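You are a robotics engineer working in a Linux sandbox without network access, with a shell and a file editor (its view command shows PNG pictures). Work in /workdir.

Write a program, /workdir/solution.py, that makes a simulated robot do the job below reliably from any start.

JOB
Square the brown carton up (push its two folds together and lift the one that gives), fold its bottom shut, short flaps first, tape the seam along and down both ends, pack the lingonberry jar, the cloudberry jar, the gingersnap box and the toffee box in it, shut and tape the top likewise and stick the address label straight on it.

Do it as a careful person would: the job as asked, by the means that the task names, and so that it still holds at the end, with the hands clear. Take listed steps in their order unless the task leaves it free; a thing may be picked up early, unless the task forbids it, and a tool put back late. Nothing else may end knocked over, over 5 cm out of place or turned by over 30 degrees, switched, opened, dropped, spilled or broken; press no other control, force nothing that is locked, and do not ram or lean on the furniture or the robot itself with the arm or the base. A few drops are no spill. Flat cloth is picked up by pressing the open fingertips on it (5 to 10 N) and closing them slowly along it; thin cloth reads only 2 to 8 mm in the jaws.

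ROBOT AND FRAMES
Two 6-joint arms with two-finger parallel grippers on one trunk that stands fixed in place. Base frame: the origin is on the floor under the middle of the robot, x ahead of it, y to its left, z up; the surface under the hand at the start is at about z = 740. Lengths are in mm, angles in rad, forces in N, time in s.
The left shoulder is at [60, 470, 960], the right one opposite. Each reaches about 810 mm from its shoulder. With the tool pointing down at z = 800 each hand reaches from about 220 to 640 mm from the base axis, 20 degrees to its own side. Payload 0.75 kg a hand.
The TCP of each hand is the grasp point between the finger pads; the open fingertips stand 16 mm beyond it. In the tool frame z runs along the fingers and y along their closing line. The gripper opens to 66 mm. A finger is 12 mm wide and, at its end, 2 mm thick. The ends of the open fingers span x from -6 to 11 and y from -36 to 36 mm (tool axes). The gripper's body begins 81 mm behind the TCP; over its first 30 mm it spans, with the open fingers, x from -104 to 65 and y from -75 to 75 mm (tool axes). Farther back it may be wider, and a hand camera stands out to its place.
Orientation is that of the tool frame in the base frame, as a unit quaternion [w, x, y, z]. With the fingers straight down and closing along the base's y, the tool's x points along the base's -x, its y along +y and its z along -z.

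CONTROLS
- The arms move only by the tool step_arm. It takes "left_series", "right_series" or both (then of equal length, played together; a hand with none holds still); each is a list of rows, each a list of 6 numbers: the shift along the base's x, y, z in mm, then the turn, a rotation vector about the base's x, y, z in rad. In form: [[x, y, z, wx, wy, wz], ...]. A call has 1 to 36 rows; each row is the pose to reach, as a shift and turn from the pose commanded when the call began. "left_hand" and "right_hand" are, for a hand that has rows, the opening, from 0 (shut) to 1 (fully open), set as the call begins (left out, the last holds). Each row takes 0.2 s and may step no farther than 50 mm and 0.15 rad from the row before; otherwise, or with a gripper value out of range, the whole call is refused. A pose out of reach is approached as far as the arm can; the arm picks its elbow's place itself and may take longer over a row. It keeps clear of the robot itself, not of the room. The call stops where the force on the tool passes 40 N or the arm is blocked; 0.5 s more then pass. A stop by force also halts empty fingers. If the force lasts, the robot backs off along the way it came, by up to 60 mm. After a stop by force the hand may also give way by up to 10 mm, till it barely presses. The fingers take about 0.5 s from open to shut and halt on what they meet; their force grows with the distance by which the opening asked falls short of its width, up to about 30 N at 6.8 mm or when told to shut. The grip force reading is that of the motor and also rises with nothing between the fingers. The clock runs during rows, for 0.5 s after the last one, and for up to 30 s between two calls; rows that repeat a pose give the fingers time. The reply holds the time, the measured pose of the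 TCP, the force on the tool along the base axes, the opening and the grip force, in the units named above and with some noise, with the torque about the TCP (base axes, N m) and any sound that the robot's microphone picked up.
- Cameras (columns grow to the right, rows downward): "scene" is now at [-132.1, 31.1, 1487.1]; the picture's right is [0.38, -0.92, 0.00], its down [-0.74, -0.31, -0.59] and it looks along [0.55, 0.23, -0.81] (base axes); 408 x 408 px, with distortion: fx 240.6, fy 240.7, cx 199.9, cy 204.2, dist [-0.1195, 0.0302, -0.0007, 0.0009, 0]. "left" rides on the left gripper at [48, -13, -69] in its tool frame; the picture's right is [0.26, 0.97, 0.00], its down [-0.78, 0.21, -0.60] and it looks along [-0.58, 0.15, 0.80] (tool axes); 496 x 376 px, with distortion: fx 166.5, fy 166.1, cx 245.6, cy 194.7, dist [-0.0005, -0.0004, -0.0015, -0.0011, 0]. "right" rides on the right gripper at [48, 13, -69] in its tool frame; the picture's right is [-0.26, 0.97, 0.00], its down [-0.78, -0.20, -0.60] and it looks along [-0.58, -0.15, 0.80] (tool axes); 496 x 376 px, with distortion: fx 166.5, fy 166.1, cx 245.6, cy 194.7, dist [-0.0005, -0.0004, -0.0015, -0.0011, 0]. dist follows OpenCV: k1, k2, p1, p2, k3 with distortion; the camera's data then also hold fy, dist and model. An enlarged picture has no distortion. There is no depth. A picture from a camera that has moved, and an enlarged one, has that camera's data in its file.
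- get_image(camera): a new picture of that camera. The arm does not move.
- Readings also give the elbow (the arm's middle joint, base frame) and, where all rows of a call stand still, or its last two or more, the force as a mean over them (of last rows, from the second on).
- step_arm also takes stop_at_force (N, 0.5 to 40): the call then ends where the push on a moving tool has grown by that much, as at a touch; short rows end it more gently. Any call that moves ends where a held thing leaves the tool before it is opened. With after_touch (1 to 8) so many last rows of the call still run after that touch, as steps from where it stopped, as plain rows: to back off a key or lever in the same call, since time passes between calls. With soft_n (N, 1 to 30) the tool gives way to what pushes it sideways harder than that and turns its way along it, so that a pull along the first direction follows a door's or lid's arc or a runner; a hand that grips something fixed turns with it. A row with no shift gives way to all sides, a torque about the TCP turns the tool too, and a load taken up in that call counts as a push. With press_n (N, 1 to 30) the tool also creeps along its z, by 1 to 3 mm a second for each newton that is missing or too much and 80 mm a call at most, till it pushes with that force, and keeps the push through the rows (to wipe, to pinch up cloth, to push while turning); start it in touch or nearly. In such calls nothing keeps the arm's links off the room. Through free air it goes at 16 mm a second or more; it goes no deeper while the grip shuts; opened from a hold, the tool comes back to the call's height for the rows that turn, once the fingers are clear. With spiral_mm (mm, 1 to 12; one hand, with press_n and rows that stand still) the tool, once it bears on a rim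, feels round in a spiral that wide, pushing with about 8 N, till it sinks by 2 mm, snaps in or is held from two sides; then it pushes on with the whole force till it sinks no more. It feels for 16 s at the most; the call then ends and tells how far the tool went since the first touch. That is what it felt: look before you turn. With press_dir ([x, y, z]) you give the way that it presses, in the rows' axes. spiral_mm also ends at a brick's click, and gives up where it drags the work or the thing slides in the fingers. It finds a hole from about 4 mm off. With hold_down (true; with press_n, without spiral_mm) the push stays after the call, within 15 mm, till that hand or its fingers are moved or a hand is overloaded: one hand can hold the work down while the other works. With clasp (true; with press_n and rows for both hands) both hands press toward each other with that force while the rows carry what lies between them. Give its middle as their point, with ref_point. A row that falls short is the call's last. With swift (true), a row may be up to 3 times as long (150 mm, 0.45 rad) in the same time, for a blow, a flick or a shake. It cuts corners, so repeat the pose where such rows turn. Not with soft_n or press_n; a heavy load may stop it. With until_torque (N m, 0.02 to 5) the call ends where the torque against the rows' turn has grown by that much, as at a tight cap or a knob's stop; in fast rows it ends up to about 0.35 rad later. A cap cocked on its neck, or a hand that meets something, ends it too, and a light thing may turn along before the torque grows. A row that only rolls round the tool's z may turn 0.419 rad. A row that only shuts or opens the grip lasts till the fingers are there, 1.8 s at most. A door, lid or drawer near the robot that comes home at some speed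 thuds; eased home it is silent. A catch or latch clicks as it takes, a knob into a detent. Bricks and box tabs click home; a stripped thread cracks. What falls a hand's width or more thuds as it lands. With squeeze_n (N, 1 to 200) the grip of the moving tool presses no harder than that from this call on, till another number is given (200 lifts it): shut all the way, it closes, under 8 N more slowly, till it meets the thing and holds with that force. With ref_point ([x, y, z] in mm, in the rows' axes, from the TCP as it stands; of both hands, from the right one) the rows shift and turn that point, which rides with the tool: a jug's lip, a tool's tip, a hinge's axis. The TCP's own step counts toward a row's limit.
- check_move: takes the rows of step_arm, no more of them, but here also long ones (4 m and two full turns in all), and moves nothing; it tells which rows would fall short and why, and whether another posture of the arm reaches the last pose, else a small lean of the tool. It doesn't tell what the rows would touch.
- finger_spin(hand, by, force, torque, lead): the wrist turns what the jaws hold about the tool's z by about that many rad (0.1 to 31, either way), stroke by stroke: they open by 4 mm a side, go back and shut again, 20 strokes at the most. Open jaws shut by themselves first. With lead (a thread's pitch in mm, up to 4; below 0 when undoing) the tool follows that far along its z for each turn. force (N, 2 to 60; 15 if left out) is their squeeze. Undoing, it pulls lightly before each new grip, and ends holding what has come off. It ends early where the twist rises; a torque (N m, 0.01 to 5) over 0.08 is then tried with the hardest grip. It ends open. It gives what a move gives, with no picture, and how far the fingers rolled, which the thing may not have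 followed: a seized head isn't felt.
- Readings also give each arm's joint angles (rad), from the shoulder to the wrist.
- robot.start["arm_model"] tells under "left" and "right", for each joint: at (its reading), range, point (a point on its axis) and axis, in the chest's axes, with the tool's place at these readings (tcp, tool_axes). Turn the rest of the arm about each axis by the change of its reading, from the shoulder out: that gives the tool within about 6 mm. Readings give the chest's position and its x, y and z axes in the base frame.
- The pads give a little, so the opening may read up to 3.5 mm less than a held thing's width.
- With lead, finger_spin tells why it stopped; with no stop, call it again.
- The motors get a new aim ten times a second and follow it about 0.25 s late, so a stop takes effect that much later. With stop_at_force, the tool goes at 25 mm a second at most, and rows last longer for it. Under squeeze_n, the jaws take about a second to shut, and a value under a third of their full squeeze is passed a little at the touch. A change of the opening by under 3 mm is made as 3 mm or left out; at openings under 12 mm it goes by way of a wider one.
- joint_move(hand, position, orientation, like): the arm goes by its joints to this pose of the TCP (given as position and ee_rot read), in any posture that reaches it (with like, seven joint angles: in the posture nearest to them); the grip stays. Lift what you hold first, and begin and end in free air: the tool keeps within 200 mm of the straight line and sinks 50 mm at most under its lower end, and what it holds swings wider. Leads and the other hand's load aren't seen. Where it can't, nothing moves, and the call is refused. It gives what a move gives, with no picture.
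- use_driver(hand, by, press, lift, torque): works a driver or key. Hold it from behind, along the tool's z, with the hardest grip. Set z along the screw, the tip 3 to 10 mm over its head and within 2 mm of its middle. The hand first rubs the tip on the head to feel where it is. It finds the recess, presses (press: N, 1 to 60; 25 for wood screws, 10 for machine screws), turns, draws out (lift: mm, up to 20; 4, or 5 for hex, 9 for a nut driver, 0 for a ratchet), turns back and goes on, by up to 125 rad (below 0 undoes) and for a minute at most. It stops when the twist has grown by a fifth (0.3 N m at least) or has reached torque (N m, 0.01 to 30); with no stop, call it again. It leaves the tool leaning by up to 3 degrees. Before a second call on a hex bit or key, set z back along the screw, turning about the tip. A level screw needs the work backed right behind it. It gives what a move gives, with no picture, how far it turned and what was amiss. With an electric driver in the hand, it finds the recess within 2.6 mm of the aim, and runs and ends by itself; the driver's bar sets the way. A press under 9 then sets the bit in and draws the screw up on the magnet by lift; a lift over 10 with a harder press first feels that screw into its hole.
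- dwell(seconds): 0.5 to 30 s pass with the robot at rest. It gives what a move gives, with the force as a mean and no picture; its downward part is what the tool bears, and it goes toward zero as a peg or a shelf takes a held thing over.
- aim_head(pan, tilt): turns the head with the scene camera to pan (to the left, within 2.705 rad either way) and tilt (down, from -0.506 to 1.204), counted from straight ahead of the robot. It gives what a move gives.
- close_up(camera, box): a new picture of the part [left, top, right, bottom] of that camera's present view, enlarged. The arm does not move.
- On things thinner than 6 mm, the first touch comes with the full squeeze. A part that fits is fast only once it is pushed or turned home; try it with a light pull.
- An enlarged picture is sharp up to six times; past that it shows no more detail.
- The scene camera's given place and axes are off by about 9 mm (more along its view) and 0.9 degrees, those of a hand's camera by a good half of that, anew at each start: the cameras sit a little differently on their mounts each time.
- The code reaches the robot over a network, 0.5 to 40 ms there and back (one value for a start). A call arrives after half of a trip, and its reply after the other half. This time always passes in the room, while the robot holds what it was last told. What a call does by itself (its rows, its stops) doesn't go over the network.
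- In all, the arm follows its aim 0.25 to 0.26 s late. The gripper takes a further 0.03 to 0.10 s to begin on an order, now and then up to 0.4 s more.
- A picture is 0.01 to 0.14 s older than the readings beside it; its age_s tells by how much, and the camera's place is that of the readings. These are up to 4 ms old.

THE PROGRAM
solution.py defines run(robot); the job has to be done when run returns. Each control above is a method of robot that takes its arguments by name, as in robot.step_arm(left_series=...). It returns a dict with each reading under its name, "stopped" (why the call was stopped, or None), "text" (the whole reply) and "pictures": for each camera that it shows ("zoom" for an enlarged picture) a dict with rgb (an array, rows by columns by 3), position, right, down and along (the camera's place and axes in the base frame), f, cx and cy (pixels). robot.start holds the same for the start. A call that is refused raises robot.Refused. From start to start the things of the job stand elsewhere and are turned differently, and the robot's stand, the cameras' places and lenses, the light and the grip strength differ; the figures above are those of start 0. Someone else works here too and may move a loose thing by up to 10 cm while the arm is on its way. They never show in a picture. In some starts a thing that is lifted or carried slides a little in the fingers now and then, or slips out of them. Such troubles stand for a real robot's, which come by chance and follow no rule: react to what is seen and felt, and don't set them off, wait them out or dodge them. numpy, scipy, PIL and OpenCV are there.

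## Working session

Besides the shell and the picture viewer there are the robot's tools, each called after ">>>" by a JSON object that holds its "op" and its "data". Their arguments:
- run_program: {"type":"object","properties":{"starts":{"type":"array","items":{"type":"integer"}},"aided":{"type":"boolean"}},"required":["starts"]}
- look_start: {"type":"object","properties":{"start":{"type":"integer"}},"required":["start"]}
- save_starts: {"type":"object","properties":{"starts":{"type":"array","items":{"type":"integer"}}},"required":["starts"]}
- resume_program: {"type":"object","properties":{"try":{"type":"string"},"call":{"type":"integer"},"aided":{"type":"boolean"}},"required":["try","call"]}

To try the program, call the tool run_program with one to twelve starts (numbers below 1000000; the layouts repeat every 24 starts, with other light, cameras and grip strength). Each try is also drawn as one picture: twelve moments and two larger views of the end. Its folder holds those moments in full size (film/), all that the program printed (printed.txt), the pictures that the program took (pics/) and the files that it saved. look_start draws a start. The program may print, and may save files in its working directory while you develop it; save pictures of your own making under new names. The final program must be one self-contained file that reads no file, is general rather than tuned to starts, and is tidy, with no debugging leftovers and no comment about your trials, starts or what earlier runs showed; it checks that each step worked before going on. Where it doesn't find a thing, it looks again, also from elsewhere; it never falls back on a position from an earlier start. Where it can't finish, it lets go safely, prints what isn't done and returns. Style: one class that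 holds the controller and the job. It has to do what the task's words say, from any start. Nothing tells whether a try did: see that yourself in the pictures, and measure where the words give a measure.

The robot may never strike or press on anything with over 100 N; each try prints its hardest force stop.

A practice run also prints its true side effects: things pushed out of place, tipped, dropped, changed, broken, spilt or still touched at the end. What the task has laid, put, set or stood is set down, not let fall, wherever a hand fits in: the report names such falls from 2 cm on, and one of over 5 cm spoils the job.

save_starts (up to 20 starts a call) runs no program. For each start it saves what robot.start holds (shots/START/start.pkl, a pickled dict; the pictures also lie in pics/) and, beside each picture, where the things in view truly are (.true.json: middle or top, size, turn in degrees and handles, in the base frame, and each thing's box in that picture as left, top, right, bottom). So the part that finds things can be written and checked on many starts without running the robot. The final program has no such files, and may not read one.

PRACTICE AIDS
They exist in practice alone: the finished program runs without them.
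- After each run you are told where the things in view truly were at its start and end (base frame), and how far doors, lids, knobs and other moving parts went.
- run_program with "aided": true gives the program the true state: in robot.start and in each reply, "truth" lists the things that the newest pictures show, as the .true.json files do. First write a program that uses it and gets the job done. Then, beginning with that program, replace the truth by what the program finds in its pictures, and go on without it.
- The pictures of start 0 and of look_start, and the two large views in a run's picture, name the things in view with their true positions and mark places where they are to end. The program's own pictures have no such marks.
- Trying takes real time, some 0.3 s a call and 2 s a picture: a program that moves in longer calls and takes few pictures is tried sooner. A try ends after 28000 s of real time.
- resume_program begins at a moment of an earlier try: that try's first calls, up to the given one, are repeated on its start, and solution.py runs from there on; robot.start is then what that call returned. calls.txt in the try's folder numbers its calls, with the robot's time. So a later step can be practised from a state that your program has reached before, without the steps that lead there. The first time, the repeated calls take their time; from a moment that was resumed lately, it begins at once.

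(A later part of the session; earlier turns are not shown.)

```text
truly, at the start (base frame, mm): lingonberry jar middle [232.0, 338.0, 781.0], turned 84.0 degrees; brown carton inside top [263.0, -58.0, 813.0], turned -79.0 degrees; cloudberry jar middle [244.0, 447.0, 781.0], turned 84.0 degrees; gingersnap box middle [318.0, 328.0, 768.0], turned 84.0 degrees; toffee box middle [331.0, 438.0, 765.0], turned 84.0 degrees; address label middle [446.0, 340.0, 815.0], turned -113.0 degrees; brown carton left wall middle [301.0, -20.0, 748.0], turned to 2.0 degrees (shut 90.0, open 0.0); brown carton left bottom flap middle [220.0, -35.0, 748.0], turned to 0.0 degrees (shut 90.0, open 0.0); brown carton left top flap middle [382.0, -4.0, 748.0], turned to 0.0 degrees (shut 90.0, open 0.0); brown carton front bottom flap middle [222.0, -66.0, 742.0], turned to 0.0 degrees (shut 90.0, open 0.0); brown carton front top flap middle [392.0, -33.0, 742.0], turned to 0.0 degrees (shut 90.0, open 0.0); preserve board middle [280.0, 388.0, 744.0], turned 84.0 degrees; label feeder middle [470.0, 330.0, 777.0], turned -113.0 degrees; brown carton back wall middle [333.0, -187.0, 751.0], turned to 178.0 degrees (shut 90.0, open 0.0); brown carton back bottom flap middle [248.0, -203.0, 751.0], turned to 0.0 degrees (shut 90.0, open 0.0); brown carton back top flap middle [418.0, -171.0, 751.0], turned to 0.0 degrees (shut 90.0, open 0.0)
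truly, at the end (base frame, mm): brown carton middle [420.0, -89.0, 792.0], turned -55.0 degrees; cloudberry jar middle [347.0, -143.0, 776.0], turned 56.0 degrees; address label middle [342.0, -143.0, 845.0], turned -146.0 degrees; blue tape gun middle [335.0, -375.0, 769.0], turned 20.0 degrees; preserve board middle [280.0, 388.0, 744.0], turned 84.0 degrees; yellow t-shirt middle [557.0, -569.0, 781.0], its own corners (two of the hem, then the upper outer ends) [[561.0, -633.0, 745.0], [561.0, -580.0, 745.0], [661.0, -548.0, 745.0], [482.0, -626.0, 745.0]], the middle of its top edge [569.0, -503.0, 746.0], 18% lying open; label feeder middle [470.0, 330.0, 777.0], turned -113.0 degrees; brown carton right top flap middle [399.0, -187.0, 839.0], turned to 89.9 degrees (shut 90.0, open 0.0); washing tub middle [570.0, -577.0, 775.0], turned 0.0 degrees; brown carton right wall middle [421.0, -216.0, 792.0], turned to 87.2 degrees (shut 90.0, open 0.0); brown carton back top flap middle [335.0, -155.0, 843.0], turned to 90.2 degrees (shut 90.0, open 0.0)
truly, parts that move: brown carton left wall turns from 90 (shut) to 0 (open) degrees: 2 at the start, 2 to 135.1 on the way, 87.2 at the end; brown carton left bottom flap turns from 90 (shut) to 0 (open) degrees: 0 at the start, 0 to 152.7 on the way, 89.7 at the end; brown carton left top flap turns from 90 (shut) to 0 (open) degrees: 0 at the start, 0 to 132.8 on the way, 89.9 at the end; brown carton front bottom flap turns from 90 (shut) to 0 (open) degrees: 0 at the start, -1.5 to 90.4 on the way, 90 at the end; brown carton front top flap turns from 90 (shut) to 0 (open) degrees: 0 at the start, -107 to 90.7 on the way, 90.2 at the end; brown carton back wall turns from 90 (shut) to 0 (open) degrees: 178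 at the start, 45 to 178 on the way, 92.8 at the end; brown carton back bottom flap turns from 90 (shut) to 0 (open) degrees: 0 at the start, -1.9 to 90.5 on the way, 90 at the end; brown carton back top flap turns from 90 (shut) to 0 (open) degrees: 0 at the start, -111.4 to 90.4 on the way, 90.2 at the end
END

start 207: the program ran to its end; ended at 1119 s after 586 calls; force stops 0; side effects: none; picture: runs/129_start207/film.png
truly, at the start (base frame, mm): brown carton middle [337.0, -141.0, 742.0], turned -82.0 degrees; lingonberry jar middle [389.0, 210.0, 781.0], turned -84.0 degrees; brown carton inside top [293.0, -147.0, 813.0], turned -82.0 degrees; cloudberry jar middle [401.0, 101.0, 781.0], turned -84.0 degrees; gingersnap box middle [303.0, 201.0, 768.0], turned -84.0 degrees; toffee box middle [315.0, 91.0, 765.0], turned -84.0 degrees; address label middle [519.0, 170.0, 815.0], turned -92.0 degrees; brown carton left wall middle [333.0, -111.0, 748.0], turned to 2.0 degrees (shut 90.0, open 0.0); brown carton left bottom flap middle [251.0, -122.0, 748.0], turned to 0.0 degrees (shut 90.0, open 0.0); brown carton left top flap middle [415.0, -100.0, 748.0], turned to 0.0 degrees (shut 90.0, open 0.0); brown carton front bottom flap middle [252.0, -153.0, 742.0], turned to 0.0 degrees (shut 90.0, open 0.0); brown carton front top flap middle [423.0, -129.0, 742.0], turned to 0.0 degrees (shut 90.0, open 0.0); brown carton back wall middle [356.0, -280.0, 751.0], turned to 178.0 degrees (shut 90.0, open 0.0); preserve board middle [353.0, 151.0, 744.0], turned -84.0 degrees; brown carton back bottom flap middle [270.0, -291.0, 751.0], turned to 0.0 degrees (shut 90.0, open 0.0); brown carton back top flap middle [442.0, -268.0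, 751.0], turned to 0.0 degrees (shut 90.0, open 0.0)
truly, at the end (base frame, mm): brown carton middle [412.0, -92.0, 792.0], turned -54.0 degrees; lingonberry jar middle [333.0, -153.0, 776.0], turned -150.0 degrees; address label middle [332.0, -146.0, 845.0], turned -144.0 degrees; blue tape gun middle [402.0, -471.0, 769.0], turned 3.0 degrees; brown carton right top flap middle [394.0, -190.0, 839.0], turned to 89.9 degrees (shut 90.0, open 0.0); brown carton back top flap middle [328.0, -159.0, 843.0], turned to 90.3 degrees (shut 90.0, open 0.0); brown carton right wall middle [415.0, -218.0, 792.0], turned to 87.9 degrees (shut 90.0, open 0.0)
truly, parts that move: brown carton left wall turns from 90 (shut) to 0 (open) degrees: 2 at the start, 2 to 135.1 on the way, 87.9 at the end; brown carton left bottom flap turns from 90 (shut) to 0 (open) degrees: 0 at the start, 0 to 152 on the way, 89.7 at the end; brown carton left top flap turns from 90 (shut) to 0 (open) degrees: 0 at the start, 0 to 135.5 on the way, 89.9 at the end; brown carton front bottom flap turns from 90 (shut) to 0 (open) degrees: 0 at the start, -1.7 to 90.5 on the way, 90 at the end; brown carton front top flap turns from 90 (shut) to 0 (open) degrees: 0 at the start, -105.3 to 90.8 on the way, 90.2 at the end; brown carton back wall turns from 90 (shut) to 0 (open) degrees: 178 at the start, 45 to 178 on the way, 92.1 at the end; brown carton back bottom flap turns from 90 (shut) to 0 (open) degrees: 0 at the start, -1.5 to 90.7 on the way, 90 at the end; brown carton back top flap turns from 90 (shut) to 0 (open) degrees: 0 at the start, -114.5 to 90.5 on the way, 90.3 at the end
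END

start 231: the program ran to its end; ended at 1136 s after 595 calls; force stops 0; side effects: none; picture: runs/129_start231/film.png
truly, at the start (base frame, mm): brown carton middle [337.0, -141.0, 742.0], turned -82.0 degrees; lingonberry jar middle [389.0, 210.0, 781.0], turned -84.0 degrees; brown carton inside top [293.0, -147.0, 813.0], turned -82.0 degrees; cloudberry jar middle [401.0, 101.0, 781.0], turned -84.0 degrees; gingersnap box middle [303.0, 201.0, 768.0], turned -84.0 degrees; toffee box middle [315.0, 91.0, 765.0], turned -84.0 degrees; address label middle [519.0, 170.0, 815.0], turned -92.0 degrees; preserve board middle [353.0, 151.0, 744.0], turned -84.0 degrees; label feeder middle [545.0, 169.0, 777.0], turned -92.0 degrees; brown carton left wall middle [333.0, -111.0, 748.0], turned to 2.0 degrees (shut 90.0, open 0.0); brown carton left bottom flap middle [251.0, -122.0, 748.0], turned to 0.0 degrees (shut 90.0, open 0.0); brown carton front bottom flap middle [252.0, -153.0, 742.0], turned to 0.0 degrees (shut 90.0, open 0.0); brown carton left top flap middle [415.0, -100.0, 748.0], turned to 0.0 degrees (shut 90.0, open 0.0); brown carton back wall middle [356.0, -280.0, 751.0], turned to 178.0 degrees (shut 90.0, open 0.0); brown carton front top flap middle [423.0, -129.0, 742.0], turned to 0.0 degrees (shut 90.0, open 0.0); brown carton back bottom flap middle [270.0, -291.0, 751.0], turned to 0.0 degrees (shut 90.0, open 0.0)
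truly, at the end (base frame, mm): brown carton middle [410.0, -91.0, 792.0], turned -52.0 degrees; lingonberry jar middle [332.0, -154.0, 776.0], turned -148.0 degrees; address label middle [330.0, -147.0, 845.0], turned -142.0 degrees; blue tape gun middle [400.0, -466.0, 769.0], turned 4.0 degrees; brown carton right top flap middle [394.0, -189.0, 839.0], turned to 89.9 degrees (shut 90.0, open 0.0); brown carton back top flap middle [327.0, -159.0, 843.0], turned to 90.2 degrees (shut 90.0, open 0.0); brown carton right wall middle [417.0, -217.0, 792.0], turned to 88.5 degrees (shut 90.0, open 0.0)
truly, parts that move: brown carton left wall turns from 90 (shut) to 0 (open) degrees: 2 at the start, 2 to 135.1 on the way, 88.5 at the end; brown carton left bottom flap turns from 90 (shut) to 0 (open) degrees: 0 at the start, 0 to 149.2 on the way, 89.7 at the end; brown carton front bottom flap turns from 90 (shut) to 0 (open) degrees: 0 at the start, -1.5 to 90.5 on the way, 90 at the end; brown carton left top flap turns from 90 (shut) to 0 (open) degrees: 0 at the start, 0 to 132 on the way, 89.9 at the end; brown carton back wall turns from 90 (shut) to 0 (open) degrees: 178 at the start, 45 to 178 on the way, 91.5 at the end; brown carton front top flap turns from 90 (shut) to 0 (open) degrees: 0 at the start, -102.5 to 91 on the way, 90.2 at the end; brown carton back bottom flap turns from 90 (shut) to 0 (open) degrees: 0 at the start, -1.5 to 90.7 on the way, 90 at the end; brown carton back top flap turns from 90 (shut) to 0 (open) degrees: 0 at the start, -112.1 to 90.5 on the way, 90.2 at the end
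END

start 208: the program ran to its end; ended at 1200 s after 606 calls; force stops 1, the hardest at 40 N; side effects: none; picture: runs/129_start208/film.png
truly, at the start (base frame, mm): brown carton middle [347.0, -225.0, 742.0], turned -119.0 degrees; lingonberry jar middle [326.0, 111.0, 781.0], turned -89.0 degrees; brown carton inside top [308.0, -203.0, 813.0], turned -119.0 degrees; cloudberry jar middle [329.0, 1.0, 781.0], turned -89.0 degrees; gingersnap box middle [240.0, 109.0, 768.0], turned -89.0 degrees; toffee box middle [242.0, -1.0, 765.0], turned -89.0 degrees; address label middle [474.0, 16.0, 815.0], turned -78.0 degrees; preserve board middle [286.0, 55.0, 744.0], turned -89.0 degrees; label feeder middle [499.0, 21.0, 777.0], turned -78.0 degrees; brown carton left bottom flap middle [289.0, -158.0, 748.0], turned to 0.0 degrees (shut 90.0, open 0.0); brown carton left top flap middle [434.0, -238.0, 748.0], turned to 0.0 degrees (shut 90.0, open 0.0); brown carton front top flap middle [423.0, -266.0, 742.0], turned to 0.0 degrees (shut 90.0, open 0.0); brown carton left wall middle [362.0, -198.0, 748.0], turned to 2.0 degrees (shut 90.0, open 0.0); brown carton back top flap middle [355.0, -389.0, 751.0], turned to 0.0 degrees (shut 90.0, open 0.0); brown carton front bottom flap middle [271.0, -183.0, 742.0], turned to 0.0 degrees (shut 90.0, open 0.0); brown carton back wall middle [279.0, -347.0, 751.0], turned to 178.0 degrees (shut 90.0, open 0.0)
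truly, at the end (base frame, mm): brown carton middle [452.0, -113.0, 792.0], turned -63.0 degrees; cloudberry jar middle [366.0, -160.0, 776.0], turned -44.0 degrees; address label middle [362.0, -151.0, 845.0], turned -153.0 degrees; blue tape gun middle [365.0, -681.0, 769.0], turned 9.0 degrees; brown carton right top flap middle [418.0, -207.0, 839.0], turned to 89.9 degrees (shut 90.0, open 0.0); brown carton right wall middle [435.0, -238.0, 792.0], turned to 88.1 degrees (shut 90.0, open 0.0); brown carton back top flap middle [358.0, -165.0, 843.0], turned to 90.1 degrees (shut 90.0, open 0.0)
truly, parts that move: brown carton left bottom flap turns from 90 (shut) to 0 (open) degrees: 0 at the start, 0 to 154.5 on the way, 89.7 at the end; brown carton left top flap turns from 90 (shut) to 0 (open) degrees: 0 at the start, 0 to 127.7 on the way, 89.9 at the end; brown carton front top flap turns from 90 (shut) to 0 (open) degrees: 0 at the start, -97.9 to 90.9 on the way, 90.2 at the end; brown carton left wall turns from 90 (shut) to 0 (open) degrees: 2 at the start, 2 to 135 on the way, 88.1 at the end; brown carton back top flap turns from 90 (shut) to 0 (open) degrees: 0 at the start, -111.4 to 90.4 on the way, 90.1 at the end; brown carton front bottom flap turns from 90 (shut) to 0 (open) degrees: 0 at the start, -1.6 to 90.7 on the way, 90 at the end; brown carton back wall turns from 90 (shut) to 0 (open) degrees: 178 at the start, 45 to 178 on the way, 91.9 at the end; brown carton back bottom flap turns from 90 (shut) to 0 (open) degrees: 0 at the start, -1.4 to 90.8 on the way, 90 at the end
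END

start 232: the program ran to its end; ended at 437 s after 226 calls; force stops 0; side effects: parcel gun is still touched; picture: runs/129_start232/film.png
truly, at the start (base frame, mm): brown carton middle [347.0, -224.0, 742.0], turned -119.0 degrees; lingonberry jar middle [326.0, 111.0, 781.0], turned -89.0 degrees; brown carton inside top [308.0, -203.0, 813.0], turned -119.0 degrees; cloudberry jar middle [329.0, 1.0, 781.0], turned -89.0 degrees; gingersnap box middle [239.0, 109.0, 768.0], turned -89.0 degrees; toffee box middle [242.0, -1.0, 765.0], turned -89.0 degrees; address label middle [474.0, 16.0, 815.0], turned -78.0 degrees; preserve board middle [286.0, 55.0, 744.0], turned -89.0 degrees; label feeder middle [499.0, 21.0, 777.0], turned -78.0 degrees; brown carton back top flap middle [355.0, -389.0, 751.0], turned to 0.0 degrees (shut 90.0, open 0.0); brown carton front top flap middle [423.0, -266.0, 742.0], turned to 0.0 degrees (shut 90.0, open 0.0); brown carton left top flap middle [434.0, -238.0, 748.0], turned to 0.0 degrees (shut 90.0, open 0.0); brown carton back wall middle [280.0, -347.0, 751.0], turned to 178.0 degrees (shut 90.0, open 0.0); brown carton left wall middle [362.0, -198.0, 748.0], turned to 2.0 degrees (shut 90.0, open 0.0); brown carton left bottom flap middle [289.0, -158.0, 748.0], turned to 0.0 degrees (shut 90.0, open 0.0); brown carton back bottom flap middle [204.0, -305.0, 751.0], turned to 0.0 degrees (shut 90.0, open 0.0)
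truly, at the end (base frame, mm): brown carton middle [312.0, -231.0, 861.0], turned -46.0 degrees; lingonberry jar middle [326.0, 111.0, 781.0], turned -89.0 degrees; brown carton inside top [363.0, -181.0, 906.0], turned -46.0 degrees; cloudberry jar middle [329.0, 1.0, 781.0], turned -89.0 degrees; gingersnap box middle [239.0, 109.0, 768.0], turned -89.0 degrees; toffee box middle [242.0, -1.0, 765.0], turned -89.0 degrees; address label middle [474.0, 16.0, 815.0], turned -78.0 degrees; blue tape gun middle [192.0, -6.0, 1278.0], turned -44.0 degrees; brown carton left bottom flap middle [318.0, -137.0, 908.0], turned to 91.1 degrees (shut 90.0, open 0.0)
truly, parts that move: brown carton back top flap turns from 90 (shut) to 0 (open) degrees: 0 at the start, -0.3 to 1.8 on the way, 0.4 at the end; brown carton front top flap turns from 90 (shut) to 0 (open) degrees: 0 at the start, -0.9 to 1.2 on the way, 1.2 at the end; brown carton left top flap turns from 90 (shut) to 0 (open) degrees: 0 at the start, 0 to 0.2 on the way, 0.2 at the end; brown carton back wall turns from 90 (shut) to 0 (open) degrees: 178 at the start, 45 to 178 on the way, 92.8 at the end; brown carton left wall turns from 90 (shut) to 0 (open) degrees: 2 at the start, 2 to 135.1 on the way, 87.2 at the end; brown carton left bottom flap turns from 90 (shut) to 0 (open) degrees: 0 at the start, 0 to 149.8 on the way, 91.1 at the end; brown carton back bottom flap turns from 90 (shut) to 0 (open) degrees: 0 at the start, -1.6 to 90.5 on the way, 90.5 at the end; brown carton front bottom flap turns from 90 (shut) to 0 (open) degrees: 0 at the start, -1.4 to 90.4 on the way, 90.3 at the end
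END

start 233: the program ran to its end; ended at 1172 s after 616 calls; force stops 0; side effects: none; picture: runs/129_start233/film.png
truly, at the start (base frame, mm): brown carton middle [320.0, -175.0, 742.0], turned -73.0 degrees; lingonberry jar middle [326.0, 196.0, 781.0], turned -87.0 degrees; brown carton inside top [277.0, -189.0, 813.0], turned -73.0 degrees; cloudberry jar middle [331.0, 86.0, 781.0], turned -87.0 degrees; gingersnap box middle [239.0, 192.0, 768.0], turned -87.0 degrees; toffee box middle [244.0, 83.0, 765.0], turned -87.0 degrees; address label middle [446.0, 111.0, 815.0], turned -115.0 degrees; label feeder middle [470.0, 100.0, 777.0], turned -115.0 degrees; preserve board middle [286.0, 139.0, 744.0], turned -87.0 degrees; brown carton back wall middle [361.0, -309.0, 751.0], turned to 178.0 degrees (shut 90.0, open 0.0); brown carton left wall middle [311.0, -147.0, 748.0], turned to 2.0 degrees (shut 90.0, open 0.0); brown carton back top flap middle [444.0, -283.0, 751.0], turned to 0.0 degrees (shut 90.0, open 0.0); brown carton left top flap middle [389.0, -122.0, 748.0], turned to 0.0 degrees (shut 90.0, open 0.0); brown carton front top flap middle [402.0, -150.0, 742.0], turned to 0.0 degrees (shut 90.0, open 0.0); brown carton back bottom flap middle [279.0, -335.0, 751.0], turned to 0.0 degrees (shut 90.0, open 0.0); brown carton left bottom flap middle [232.0, -171.0, 748.0], turned to 0.0 degrees (shut 90.0, open 0.0)
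truly, at the end (base frame, mm): brown carton middle [414.0, -83.0, 792.0], turned -54.0 degrees; cloudberry jar middle [338.0, -152.0, 776.0], turned -95.0 degrees; address label middle [331.0, -140.0, 845.0], turned -144.0 degrees; blue tape gun middle [369.0, -558.0, 769.0], turned 19.0 degrees; brown carton right top flap middle [396.0, -182.0, 839.0], turned to 89.9 degrees (shut 90.0, open 0.0); brown carton back top flap middle [331.0, -152.0, 843.0], turned to 90.3 degrees (shut 90.0, open 0.0); brown carton right wall middle [418.0, -210.0, 792.0], turned to 87.2 degrees (shut 90.0, open 0.0)
truly, parts that move: brown carton back wall turns from 90 (shut) to 0 (open) degrees: 178 at the start, 45 to 178 on the way, 92.8 at the end; brown carton left wall turns from 90 (shut) to 0 (open) degrees: 2 at the start, 2 to 135.1 on the way, 87.2 at the end; brown carton back top flap turns from 90 (shut) to 0 (open) degrees: 0 at the start, -113.6 to 90.4 on the way, 90.3 at the end; brown carton left top flap turns from 90 (shut) to 0 (open) degrees: 0 at the start, 0 to 133.8 on the way, 89.9 at the end; brown carton front top flap turns from 90 (shut) to 0 (open) degrees: 0 at the start, -104.7 to 90.8 on the way, 90.2 at the end; brown carton back bottom flap turns from 90 (shut) to 0 (open) degrees: 0 at the start, -1.5 to 90.5 on the way, 90 at the end; brown carton left bottom flap turns from 90 (shut) to 0 (open) degrees: 0 at the start, 0 to 154.7 on the way, 89.7 at the end; brown carton front bottom flap turns from 90 (shut) to 0 (open) degrees: 0 at the start, -1.4 to 90.4 on the way, 90 at the end
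END

start 257: the program ran to its end; ended at 1188 s after 615 calls; force stops 0; side effects: none; picture: runs/129_start257/film.png
truly, at the start (base frame, mm): brown carton middle [320.0, -175.0, 742.0], turned -73.0 degrees; lingonberry jar middle [326.0, 196.0, 781.0], turned -87.0 degrees; brown carton inside top [277.0, -189.0, 813.0], turned -73.0 degrees; cloudberry jar middle [331.0, 86.0, 781.0], turned -87.0 degrees; gingersnap box middle [239.0, 192.0, 768.0], turned -87.0 degrees; toffee box middle [244.0, 83.0, 765.0], turned -87.0 degrees; address label middle [446.0, 111.0, 815.0], turned -115.0 degrees; brown carton left wall middle [311.0, -147.0, 748.0], turned to 2.0 degrees (shut 90.0, open 0.0); brown carton back wall middle [361.0, -309.0, 751.0], turned to 178.0 degrees (shut 90.0, open 0.0); brown carton front top flap middle [402.0, -150.0, 742.0], turned to 0.0 degrees (shut 90.0, open 0.0); brown carton left top flap middle [389.0, -122.0, 748.0], turned to 0.0 degrees (shut 90.0, open 0.0); brown carton back top flap middle [444.0, -283.0, 751.0], turned to 0.0 degrees (shut 90.0, open 0.0); brown carton front bottom flap middle [237.0, -201.0, 742.0], turned to 0.0 degrees (shut 90.0, open 0.0); brown carton left bottom flap middle [232.0, -171.0, 748.0], turned to 0.0 degrees (shut 90.0, open 0.0); brown carton back bottom flap middle [279.0, -335.0, 751.0], turned to 0.0 degrees (shut 90.0, open 0.0); preserve board middle [286.0, 139.0, 744.0], turned -87.0 degrees
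truly, at the end (base frame, mm): brown carton middle [413.0, -77.0, 792.0], turned -57.0 degrees; cloudberry jar middle [331.0, -135.0, 776.0], turned -71.0 degrees; address label middle [326.0, -131.0, 845.0], turned -147.0 degrees; blue tape gun middle [368.0, -560.0, 769.0], turned 19.0 degrees; brown carton right top flap middle [390.0, -175.0, 839.0], turned to 90.0 degrees (shut 90.0, open 0.0); brown carton right wall middle [411.0, -204.0, 792.0], turned to 87.3 degrees (shut 90.0, open 0.0); brown carton back top flap middle [326.0, -142.0, 843.0], turned to 90.3 degrees (shut 90.0, open 0.0)
truly, parts that move: brown carton left wall turns from 90 (shut) to 0 (open) degrees: 2 at the start, 2 to 135.1 on the way, 87.3 at the end; brown carton back wall turns from 90 (shut) to 0 (open) degrees: 178 at the start, 45 to 178 on the way, 92.7 at the end; brown carton front top flap turns from 90 (shut) to 0 (open) degrees: 0 at the start, -105.7 to 90.7 on the way, 90.2 at the end; brown carton left top flap turns from 90 (shut) to 0 (open) degrees: 0 at the start, 0 to 134.4 on the way, 90 at the end; brown carton back top flap turns from 90 (shut) to 0 (open) degrees: 0 at the start, -112.8 to 90.4 on the way, 90.3 at the end; brown carton front bottom flap turns from 90 (shut) to 0 (open) degrees: 0 at the start, -1.5 to 90.4 on the way, 90 at the end; brown carton left bottom flap turns from 90 (shut) to 0 (open) degrees: 0 at the start, 0 to 152.9 on the way, 89.7 at the end; brown carton back bottom flap turns from 90 (shut) to 0 (open) degrees: 0 at the start, -1.5 to 90.5 on the way, 90 at the end
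END

start 205: the program ran to its end; ended at 319 s after 168 calls; force stops 3, the hardest at 40 N; side effects: none; picture: runs/129_start205/film.png
truly, at the start (base frame, mm): brown carton middle [348.0, -205.0, 742.0], turned -83.0 degrees; lingonberry jar middle [304.0, -1.0, 781.0], turned 94.0 degrees; brown carton inside top [303.0, -210.0, 813.0], turned -83.0 degrees; cloudberry jar middle [296.0, 109.0, 781.0], turned 94.0 degrees; gingersnap box middle [391.0, 5.0, 768.0], turned 94.0 degrees; toffee box middle [383.0, 115.0, 765.0], turned 94.0 degrees; address label middle [504.0, 106.0, 815.0], turned -87.0 degrees; preserve board middle [342.0, 57.0, 744.0], turned 94.0 degrees; label feeder middle [530.0, 107.0, 777.0], turned -87.0 degrees; brown carton left wall middle [344.0, -175.0, 748.0], turned to 2.0 degrees (shut 90.0, open 0.0); brown carton left bottom flap middle [262.0, -185.0, 748.0], turned to 0.0 degrees (shut 90.0, open 0.0); brown carton front bottom flap middle [262.0, -216.0, 742.0], turned to 0.0 degrees (shut 90.0, open 0.0); brown carton left top flap middle [426.0, -165.0, 748.0], turned to 0.0 degrees (shut 90.0, open 0.0); brown carton front top flap middle [433.0, -194.0, 742.0], turned to 0.0 degrees (shut 90.0, open 0.0); brown carton back wall middle [365.0, -344.0, 751.0], turned to 178.0 degrees (shut 90.0, open 0.0); brown carton back bottom flap middle [279.0, -354.0, 751.0], turned to 0.0 degrees (shut 90.0, open 0.0)
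truly, at the end (base frame, mm): brown carton middle [408.0, -171.0, 901.0], turned -13.0 degrees; lingonberry jar middle [304.0, -1.0, 781.0], turned 94.0 degrees; brown carton inside top [420.0, -117.0, 837.0], turned -13.0 degrees; cloudberry jar middle [296.0, 109.0, 781.0], turned 94.0 degrees; gingersnap box middle [391.0, 6.0, 768.0], turned 94.0 degrees; toffee box middle [383.0, 115.0, 765.0], turned 94.0 degrees; address label middle [504.0, 106.0, 815.0], turned -87.0 degrees; blue tape gun middle [383.0, -573.0, 769.0], turned 12.0 degrees; brown carton front top flap middle [388.0, -254.0, 887.0], turned to 0.7 degrees (shut 90.0, open 0.0); brown carton left top flap middle [296.0, -217.0, 817.0], turned to 0.3 degrees (shut 90.0, open 0.0); brown carton right top flap middle [493.0, -263.0, 817.0], turned to 1.3 degrees (shut 90.0, open 0.0)
truly, parts that move: brown carton left wall turns from 90 (shut) to 0 (open) degrees: 2 at the start, 2 to 135 on the way, 87.3 at the end; brown carton left bottom flap turns from 90 (shut) to 0 (open) degrees: 0 at the start, 0 to 133.8 on the way, 80.3 at the end; brown carton front bottom flap turns from 90 (shut) to 0 (open) degrees: 0 at the start, -1.6 to 9.8 on the way, 1.1 at the end; brown carton left top flap turns from 90 (shut) to 0 (open) degrees: 0 at the start, 0 to 2.5 on the way, 0.3 at the end; brown carton front top flap turns from 90 (shut) to 0 (open) degrees: 0 at the start, -0.4 to 6.2 on the way, 0.7 at the end; brown carton back wall turns from 90 (shut) to 0 (open) degrees: 178 at the start, 45 to 178 on the way, 92.7 at the end; brown carton back bottom flap turns from 90 (shut) to 0 (open) degrees: 0 at the start, -1.6 to 34.3 on the way, 17 at the end; brown carton back top flap turns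 from 90 (shut) to 0 (open) degrees: 0 at the start, -8.6 to 9.3 on the way, 2 at the end
END

start 206: the program ran to its end; ended at 1295 s after 907 calls; force stops 1, the hardest at 40 N; side effects: none; picture: runs/129_start206/film.png
truly, at the start (base frame, mm): brown carton middle [413.0, -78.0, 742.0], turned -80.0 degrees; lingonberry jar middle [403.0, 296.0, 781.0], turned -87.0 degrees; brown carton inside top [369.0, -85.0, 813.0], turned -80.0 degrees; cloudberry jar middle [409.0, 186.0, 781.0], turned -87.0 degrees; gingersnap box middle [317.0, 292.0, 768.0], turned -87.0 degrees; toffee box middle [322.0, 182.0, 765.0], turned -87.0 degrees; address label middle [529.0, 271.0, 815.0], turned -111.0 degrees; brown carton left bottom flap middle [327.0, -62.0, 748.0], turned to 0.0 degrees (shut 90.0, open 0.0); brown carton left wall middle [408.0, -48.0, 748.0], turned to 2.0 degrees (shut 90.0, open 0.0); brown carton front bottom flap middle [328.0, -92.0, 742.0], turned to 0.0 degrees (shut 90.0, open 0.0); brown carton left top flap middle [490.0, -35.0, 748.0], turned to 0.0 degrees (shut 90.0, open 0.0); brown carton front top flap middle [499.0, -64.0, 742.0], turned to 0.0 degrees (shut 90.0, open 0.0); brown carton back bottom flap middle [352.0, -230.0, 751.0], turned to 0.0 degrees (shut 90.0, open 0.0); brown carton back wall middle [437.0, -216.0, 751.0], turned to 178.0 degrees (shut 90.0, open 0.0); preserve board middle [364.0, 239.0, 744.0], turned -87.0 degrees; brown carton back top flap middle [522.0, -202.0, 751.0], turned to 0.0 degrees (shut 90.0, open 0.0)
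truly, at the end (base frame, mm): brown carton middle [417.0, -97.0, 792.0], turned -53.0 degrees; cloudberry jar middle [392.0, -121.0, 776.0], turned 125.0 degrees; toffee box middle [422.0, -171.0, 765.0], turned 36.0 degrees; address label middle [529.0, 271.0, 815.0], turned -111.0 degrees; brown carton back top flap middle [325.0, -174.0, 870.0], turned to 40.6 degrees (shut 90.0, open 0.0); brown carton right top flap middle [400.0, -197.0, 839.0], turned to 90.9 degrees (shut 90.0, open 0.0); brown carton right wall middle [423.0, -224.0, 792.0], turned to 87.2 degrees (shut 90.0, open 0.0); brown carton back wall middle [306.0, -188.0, 792.0], turned to 92.8 degrees (shut 90.0, open 0.0)
truly, parts that move: brown carton left bottom flap turns from 90 (shut) to 0 (open) degrees: 0 at the start, 0 to 158.5 on the way, 89.7 at the end; brown carton left wall turns from 90 (shut) to 0 (open) degrees: 2 at the start, 2 to 135 on the way, 87.2 at the end; brown carton front bottom flap turns from 90 (shut) to 0 (open) degrees: 0 at the start, -1.6 to 90.5 on the way, 90.1 at the end; brown carton left top flap turns from 90 (shut) to 0 (open) degrees: 0 at the start, 0 to 135.7 on the way, 90.7 at the end; brown carton front top flap turns from 90 (shut) to 0 (open) degrees: 0 at the start, -106.2 to 90.7 on the way, 47.2 at the end; brown carton back bottom flap turns from 90 (shut) to 0 (open) degrees: 0 at the start, -1.5 to 90.6 on the way, 90.1 at the end; brown carton back wall turns from 90 (shut) to 0 (open) degrees: 178 at the start, 45 to 178 on the way, 92.8 at the end; brown carton back top flap turns from 90 (shut) to 0 (open) degrees: 0 at the start, -110.5 to 90.4 on the way, 40.6 at the end
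EXC KeyError('mishaps') [('run', 2952), ('run', 2970), ('run', 2187), ('do_job', 2173), ('let_everything_go', 2928)]
```

```bash
cd /workdir; for s in 232 205 206 208 228; do echo "== $s"; grep -n 'Mishap\|STOP\|Giving\|Not done' runs/129_start$s/log.txt | cut -c1-200; tail -2 runs/129_start$s/log.txt | cut -c1-200; done; cat dev/lq.sh
```

```text
== 232
30:Mishap: there is no room to put the tape gun back.
33:Giving up: there is no room to put the tape gun back.
36:Not done: shut and tape the bottom, pack the gingersnap box, pack the toffee box, pack the lingonberry jar, pack the cloudberry jar, shut and tape the top, stick the label on.
Not done: shut and tape the bottom, pack the gingersnap box, pack the toffee box, pack the lingonberry jar, pack the cloudberry jar, shut and tape the top, stick the label on.
END
== 205
7:STOP 92 stopped in row 4 (left hand): the force on the tool passed its limit at 40 N (the readings
18:STOP 146 stopped in row 20 (right hand): the force on the tool passed its limit at 40 N (the readin
19:STOP 147 stopped in row 8 (right hand): the force on the tool passed its limit at 40 N (the reading
20:Mishap: the right hand is held up.
21:STOP 151 stopped in row 5 (left hand): the arm was blocked (hand on something outside); the command
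22:STOP 152 stopped in row 6 (left hand): the arm was blocked (hand on something outside); the command
26:Giving up: the carton is not to be seen.
27:Not done: shut and tape the bottom, pack the gingersnap box, pack the toffee box, pack the lingonberry jar, pack the cloudberry jar, shut and tape the top, stick the label on.
Not done: shut and tape the bottom, pack the gingersnap box, pack the toffee box, pack the lingonberry jar, pack the cloudberry jar, shut and tape the top, stick the label on.
END
== 206
32:STOP 222 stopped in row 6 (right hand): the held thing left the tool; the commanded pose is now the
34:Mishap: the tape gun has slipped out.
110:STOP 474 stopped in row 8 (left hand): the held thing left the tool; the commanded pose is now the 
111:Mishap: the lingonberry jar has slipped out.
135:STOP 534 stopped in row 4 (right hand): the force on the tool passed its limit at 40 N (the reading
159:Mishap: the gun is not to be seen.
196:Mishap: the gun is not to be seen.
233:Mishap: the gun is not to be seen.
270:Mishap: the gun is not to be seen.
307:Mishap: the gun is not to be seen.
Mishap: the gun is not to be seen.
EXC KeyError('mishaps') [('run', 2952), ('run', 2970), ('run', 2187), ('do_job', 2173), ('let_everything_go', 2928)]
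== 208
9:STOP 106 stopped in row 4 (left hand): the force on the tool passed its limit at 40 N (the readings
The carton is packed, taped and labelled.
END
== 228
The carton is packed, taped and labelled.
END
#!/bin/bash
# lq.sh START [N]: the log without what went well
d=$(ls -d /workdir/runs/*_start$1 | tail -1); python3 - $d/log.txt <<'PY' | tail -${2:-40} | cut -c1-${W:-170}
import sys,re
for l in open(sys.argv[1]):
    l=l.rstrip()
    m=re.search(r'(carton 450|see15 \w+|confirm \w+|grasp) (0\.\d\d)',l)
    if m and float(m[2])>0.45 and 'tilt 9' not in l.replace('tilt 90','') and not re.search(r'turn -?[12]\d',l): continue
    if re.search(r'^ties|^missing \[\]|dwell|REFUSED joint|heard: snap|^END|opened|set \w+ left.*tilt 0',l): continue
    if l.startswith('=='): print(l.split()[2][:9]+'@'+l.split()[1],end=' '); continue
    print(l)
PY
```

View /workdir/runs/129_start205/film.png

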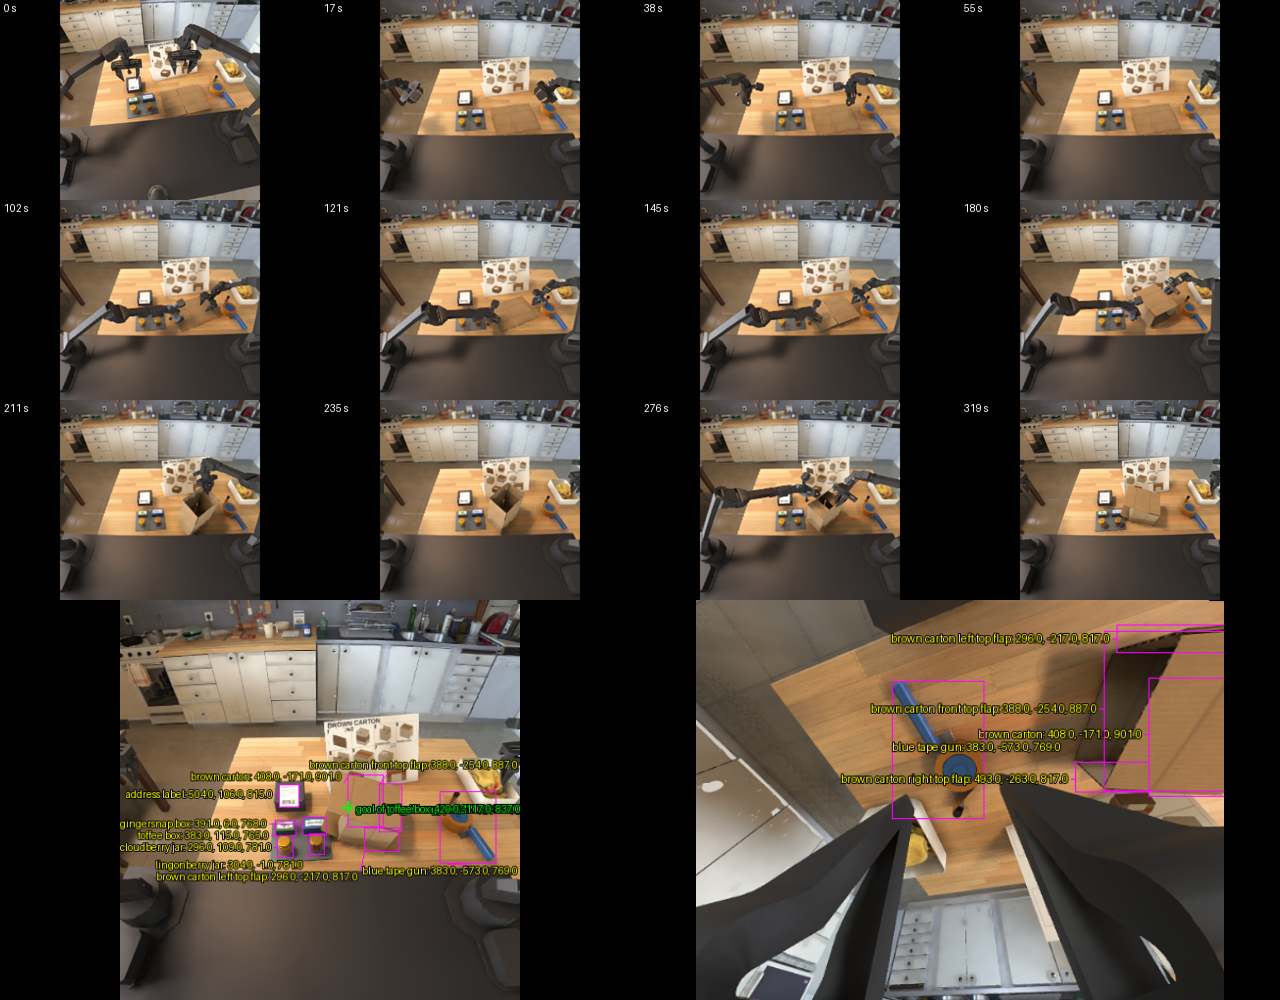

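```bash
cd /workdir; cat runs/129_start205/log.txt | cut -c1-220; echo; cat runs/129_start232/log.txt | cut -c1-220 | tail -22; echo; sed -n '25,40p;130,165p' runs/129_start206/log.txt | cut -c1-200
```

```text
== 42 drag 56s cpu 46 plan 31
   pick drag the carton 7 {'left': (-40, 45, 0), 'right': (160, 70, 0)}
56 109s carton 450 0.65 [ 387. -206.] -69 lean 1 [-9. -6.  3.  2.] | err [2. 3.] 1 tilt 0 lean 2 [0. 0. 0. 0.]
== 56 square_up 109s cpu 46
   pick square the carton up 2 {'left': (0, 66, 38), 'right': (0, 62, 0)}
87   opened [0.4, 0.61, 0.49]  err [-0.  1.] 1 tilt 0 lean 36 [0. 0. 0. 0.]
STOP 92 stopped in row 4 (left hand): the force on the tool passed its limit at 40 N (the readings
96 170s carton 450 0.67 [ 423. -255.] -62 lean 87 [0. 0. 2. 2.] | err [-1.  2.] 1 tilt 0 lean 87 [0. 0. 0. 0.]
== 96 stand_up 170s cpu 47
105 195s carton 450 0.67 [ 422. -252.] -55 lean 83 [ 1. -0.  1.  2.] | err [-1.  2.] 1 tilt 0 lean 83 [0. 0. 0. 0.]
== 105 stand_up 195s cpu 52
116 216s carton 450 0.61 [ 327. -255.] -52 lean 80 [0. 2. 2. 1.] | err [1. 2.] 0 tilt 90 lean 80 [1. 0. 0. 1.]
== 116 stand_up 216s cpu 52
126 235s carton 450 0.65 [ 361. -178.] -43 lean 80 [-0.  3.  0.  1.] | err [1. 1.] 0 tilt 90 lean 80 [1. 0. 1. 1.]
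== 126 fold_short_flaps 235s cpu 52
136 261s carton 450 0.63 [ 361. -175.] -47 lean 87 [-2. 98. -2. 79.] | err [0. 1.] -0 tilt 90 lean 87 [-1. 97. -1. 78.]
== 136 fold_long_flaps 261s cpu 53
STOP 146 stopped in row 20 (right hand): the force on the tool passed its limit at 40 N (the readin
STOP 147 stopped in row 8 (right hand): the force on the tool passed its limit at 40 N (the reading
Mishap: the right hand is held up.
STOP 151 stopped in row 5 (left hand): the arm was blocked (hand on something outside); the command
STOP 152 stopped in row 6 (left hand): the arm was blocked (hand on something outside); the command
156 300s carton 450 0.17 [ 381. -188.] -29 lean 94 [  2.  98.  85. -32.] | err [-17. -23.] -16 tilt 171 lean 87 [2. 0. 1. 0.]
158 300s carton 800 0.24 [ 546. -147.] -87 lean 89 [ -4. 100.  89.  -8.] | err [134.  54.] -74 tilt 171 lean 87 [2. 0. 1. 0.]
160 300s carton 1300 0.33 [ 847. -154.] -90 lean 88 [14. 89. 44. 87.] | err [428. 116.] -77 tilt 171 lean 87 [2. 0. 1. 0.]
Giving up: the carton is not to be seen.
Not done: shut and tape the bottom, pack the gingersnap box, pack the toffee box, pack the lingonberry jar, pack the cloudberry jar, shut and tape the top, stick the label on.
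END

143 286s carton 450 0.61 [ 361. -180.] -46 lean 87 [50. 96. 53. 90.] | err [-1.  2.] -0 tilt 90 lean 87 [50. 95. 53. 89.]
== 143 tape 286s cpu 61
144    see15 gun 0.80 [ 366. -681.] [-0.  3.  0.] 0 tilt 0
   pick take the tape gun 8 (0, 0)
147    confirm gun 0.49 [ 366. -681.] [-0.  3.  0.] 1 tilt 0
149    confirm gun 0.40 [ 366. -681.] [0. 4. 0.] 1 tilt 0
154   grasp 0.34 turn 5 err [ 6. -7. -5.] w 22.6
154   grasp 0.34 turn 5 err [ 6. -7. -5.] w 22.6
   way right 4.3s [-54  39  81  30 119 118] [-29  21  73  78  96 140] [-22   6  73  97  55 128] [-40   6  67  37  35 102] [-21   0 120 -77 -69 103] [ -9  23 117 -59 -67  78]
164   grasp 0.49 turn 9 err [ 1.  2. -3.] w 21.7
198   grasp 0.60 turn 9 err [-3. -4. -2.] w 21.7
  >> 209 heard: snap
210   grasp 0.69 turn 7 err [-1. -5.  6.] w 21.7
   pick put the tape gun back -10 
Mishap: there is no room to put the tape gun back.
218   grasp 0.69 turn 7 err [-0. -6.  4.] w 21.7
   pick put the tape gun back -10 
Giving up: there is no room to put the tape gun back.
226   grasp 0.71 turn 7 err [ 1. -7.  6.] w 21.7
   pick put the tape gun back -10 
Not done: shut and tape the bottom, pack the gingersnap box, pack the toffee box, pack the lingonberry jar, pack the cloudberry jar, shut and tape the top, stick the label on.
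END

REFUSED joint_move it found no way there; nothing moved
REFUSED joint_move it found no way there; nothing moved
REFUSED joint_move it found no way there; nothing moved
175   grasp 0.46 turn -2 err [-1. -2.  2.] w 21.9
206   grasp 0.72 turn -2 err [-1. -3.  2.] w 21.9
  >> 217 heard: snap
218   grasp 0.42 turn -9 err [ -4. -17.  30.] w 22.4
STOP 222 stopped in row 6 (right hand): the held thing left the tool; the commanded pose is now the
  >> 222 heard: thud
Mishap: the tape gun has slipped out.
233 410s carton 450 0.56 [ 355. -119.] -51 lean 87 [90. 90. 89. 90.] | err [1. 2.] 0 tilt 90 lean 87 [90. 91. 90. 93.]
234    see15 gun 0.06 [ 384. -405.]
236    see150 gun 0.32 [ 537. -244.]
238    see600 gun 0.32 [ 537. -245.]
240    see170 gun 0.18 [ 563. -406.] [ -56. -152.    2.] -28 tilt 176
242    see170 gun 0.20 [ 526. -285.]
520    see15 lingon 0.91 [273.  22.] [ 1. -1.  0.]  tilt 0
== 520 pack 853s cpu 40
521    see15 lingon 0.89 [273.  22.] [ 1. -1.  0.]  tilt 0
523    confirm lingon 0.74 [275.  21.] [ 2. -1.  0.]  tilt 0
526    confirm lingon 0.75 [275.  24.] [3. 1. 0.]  tilt 0
STOP 534 stopped in row 4 (right hand): the force on the tool passed its limit at 40 N (the reading
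538    set lingon right [ -1. -38.  37.] 172 tilt 0
541 889s carton 450 0.57 [ 363. -147.] -54 lean 93 [-69.   2. -59.  -1.] | err [2. 2.] 0 tilt 90 lean 93 [-63.  -0. -61.   0.]
== 541 fold_short_flaps 889s cpu 40
551 913s carton 450 0.57 [ 363. -146.] -53 lean 93 [-69.  83. -57.  82.] | err [2. 2.] 0 tilt 90 lean 93 [-63.  80. -61.  79.]
== 551 fold_long_flaps 913s cpu 41
565 953s carton 450 0.54 [ 361. -146.] -53 lean 93 [40. 89. 48. 91.] | err [1. 2.] 0 tilt 90 lean 93 [41. 91. 47. 91.]
== 565 tape 953s cpu 42
566    see15 gun 0.06 [ 380. -424.]
568    see150 gun 0.31 [ 526. -282.]
570    see600 gun 0.32 [ 535. -247.]
572    see170 gun 0.17 [ 560. -404.] [ -59. -150.    2.] -27 tilt 176
574    see170 gun 0.20 [ 525. -289.]
576    see170 gun 0.25 [ 588. -253.] [-31.   1.   2.] 24 tilt 176
578    see170 gun 0.20 [ 522. -422.]
580    see170 gun 0.18 [ 576. -426.] [ -43. -172.    2.] -29 tilt 176
582    see170 gun 0.24 [ 533. -242.]
584    see170 gun 0.25 [ 584. -255.] [-34.  -1.   2.] 30 tilt 176
587    see170 gun 0.14 [312.  39.]
589    see170 gun 0.19 [683. 303.]
591    see170 gun 0.15 [506. 381.]
593    see170 gun 0.18 [624. 182.]
595    see170 gun 0.10 [508. 501.]
597    see170 gun 0.12 [753. 581.]
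Mishap: the gun is not to be seen.
607 996s carton 450 0.54 [ 361. -146.] -53 lean 93 [40. 91. 48. 92.] | err [1. 2.] 0 tilt 90 lean 93 [41. 91. 47. 91.]
608    see15 gun 0.06 [ 380. -416.]
610    see150 gun 0.31 [ 526. -282.]
612    see600 gun 0.32 [ 536. -247.]
614    see170 gun 0.17 [ 550. -334.] [-68. -80.   2.] 29 tilt 176
616    see170 gun 0.14 [ 381. -273.]
```

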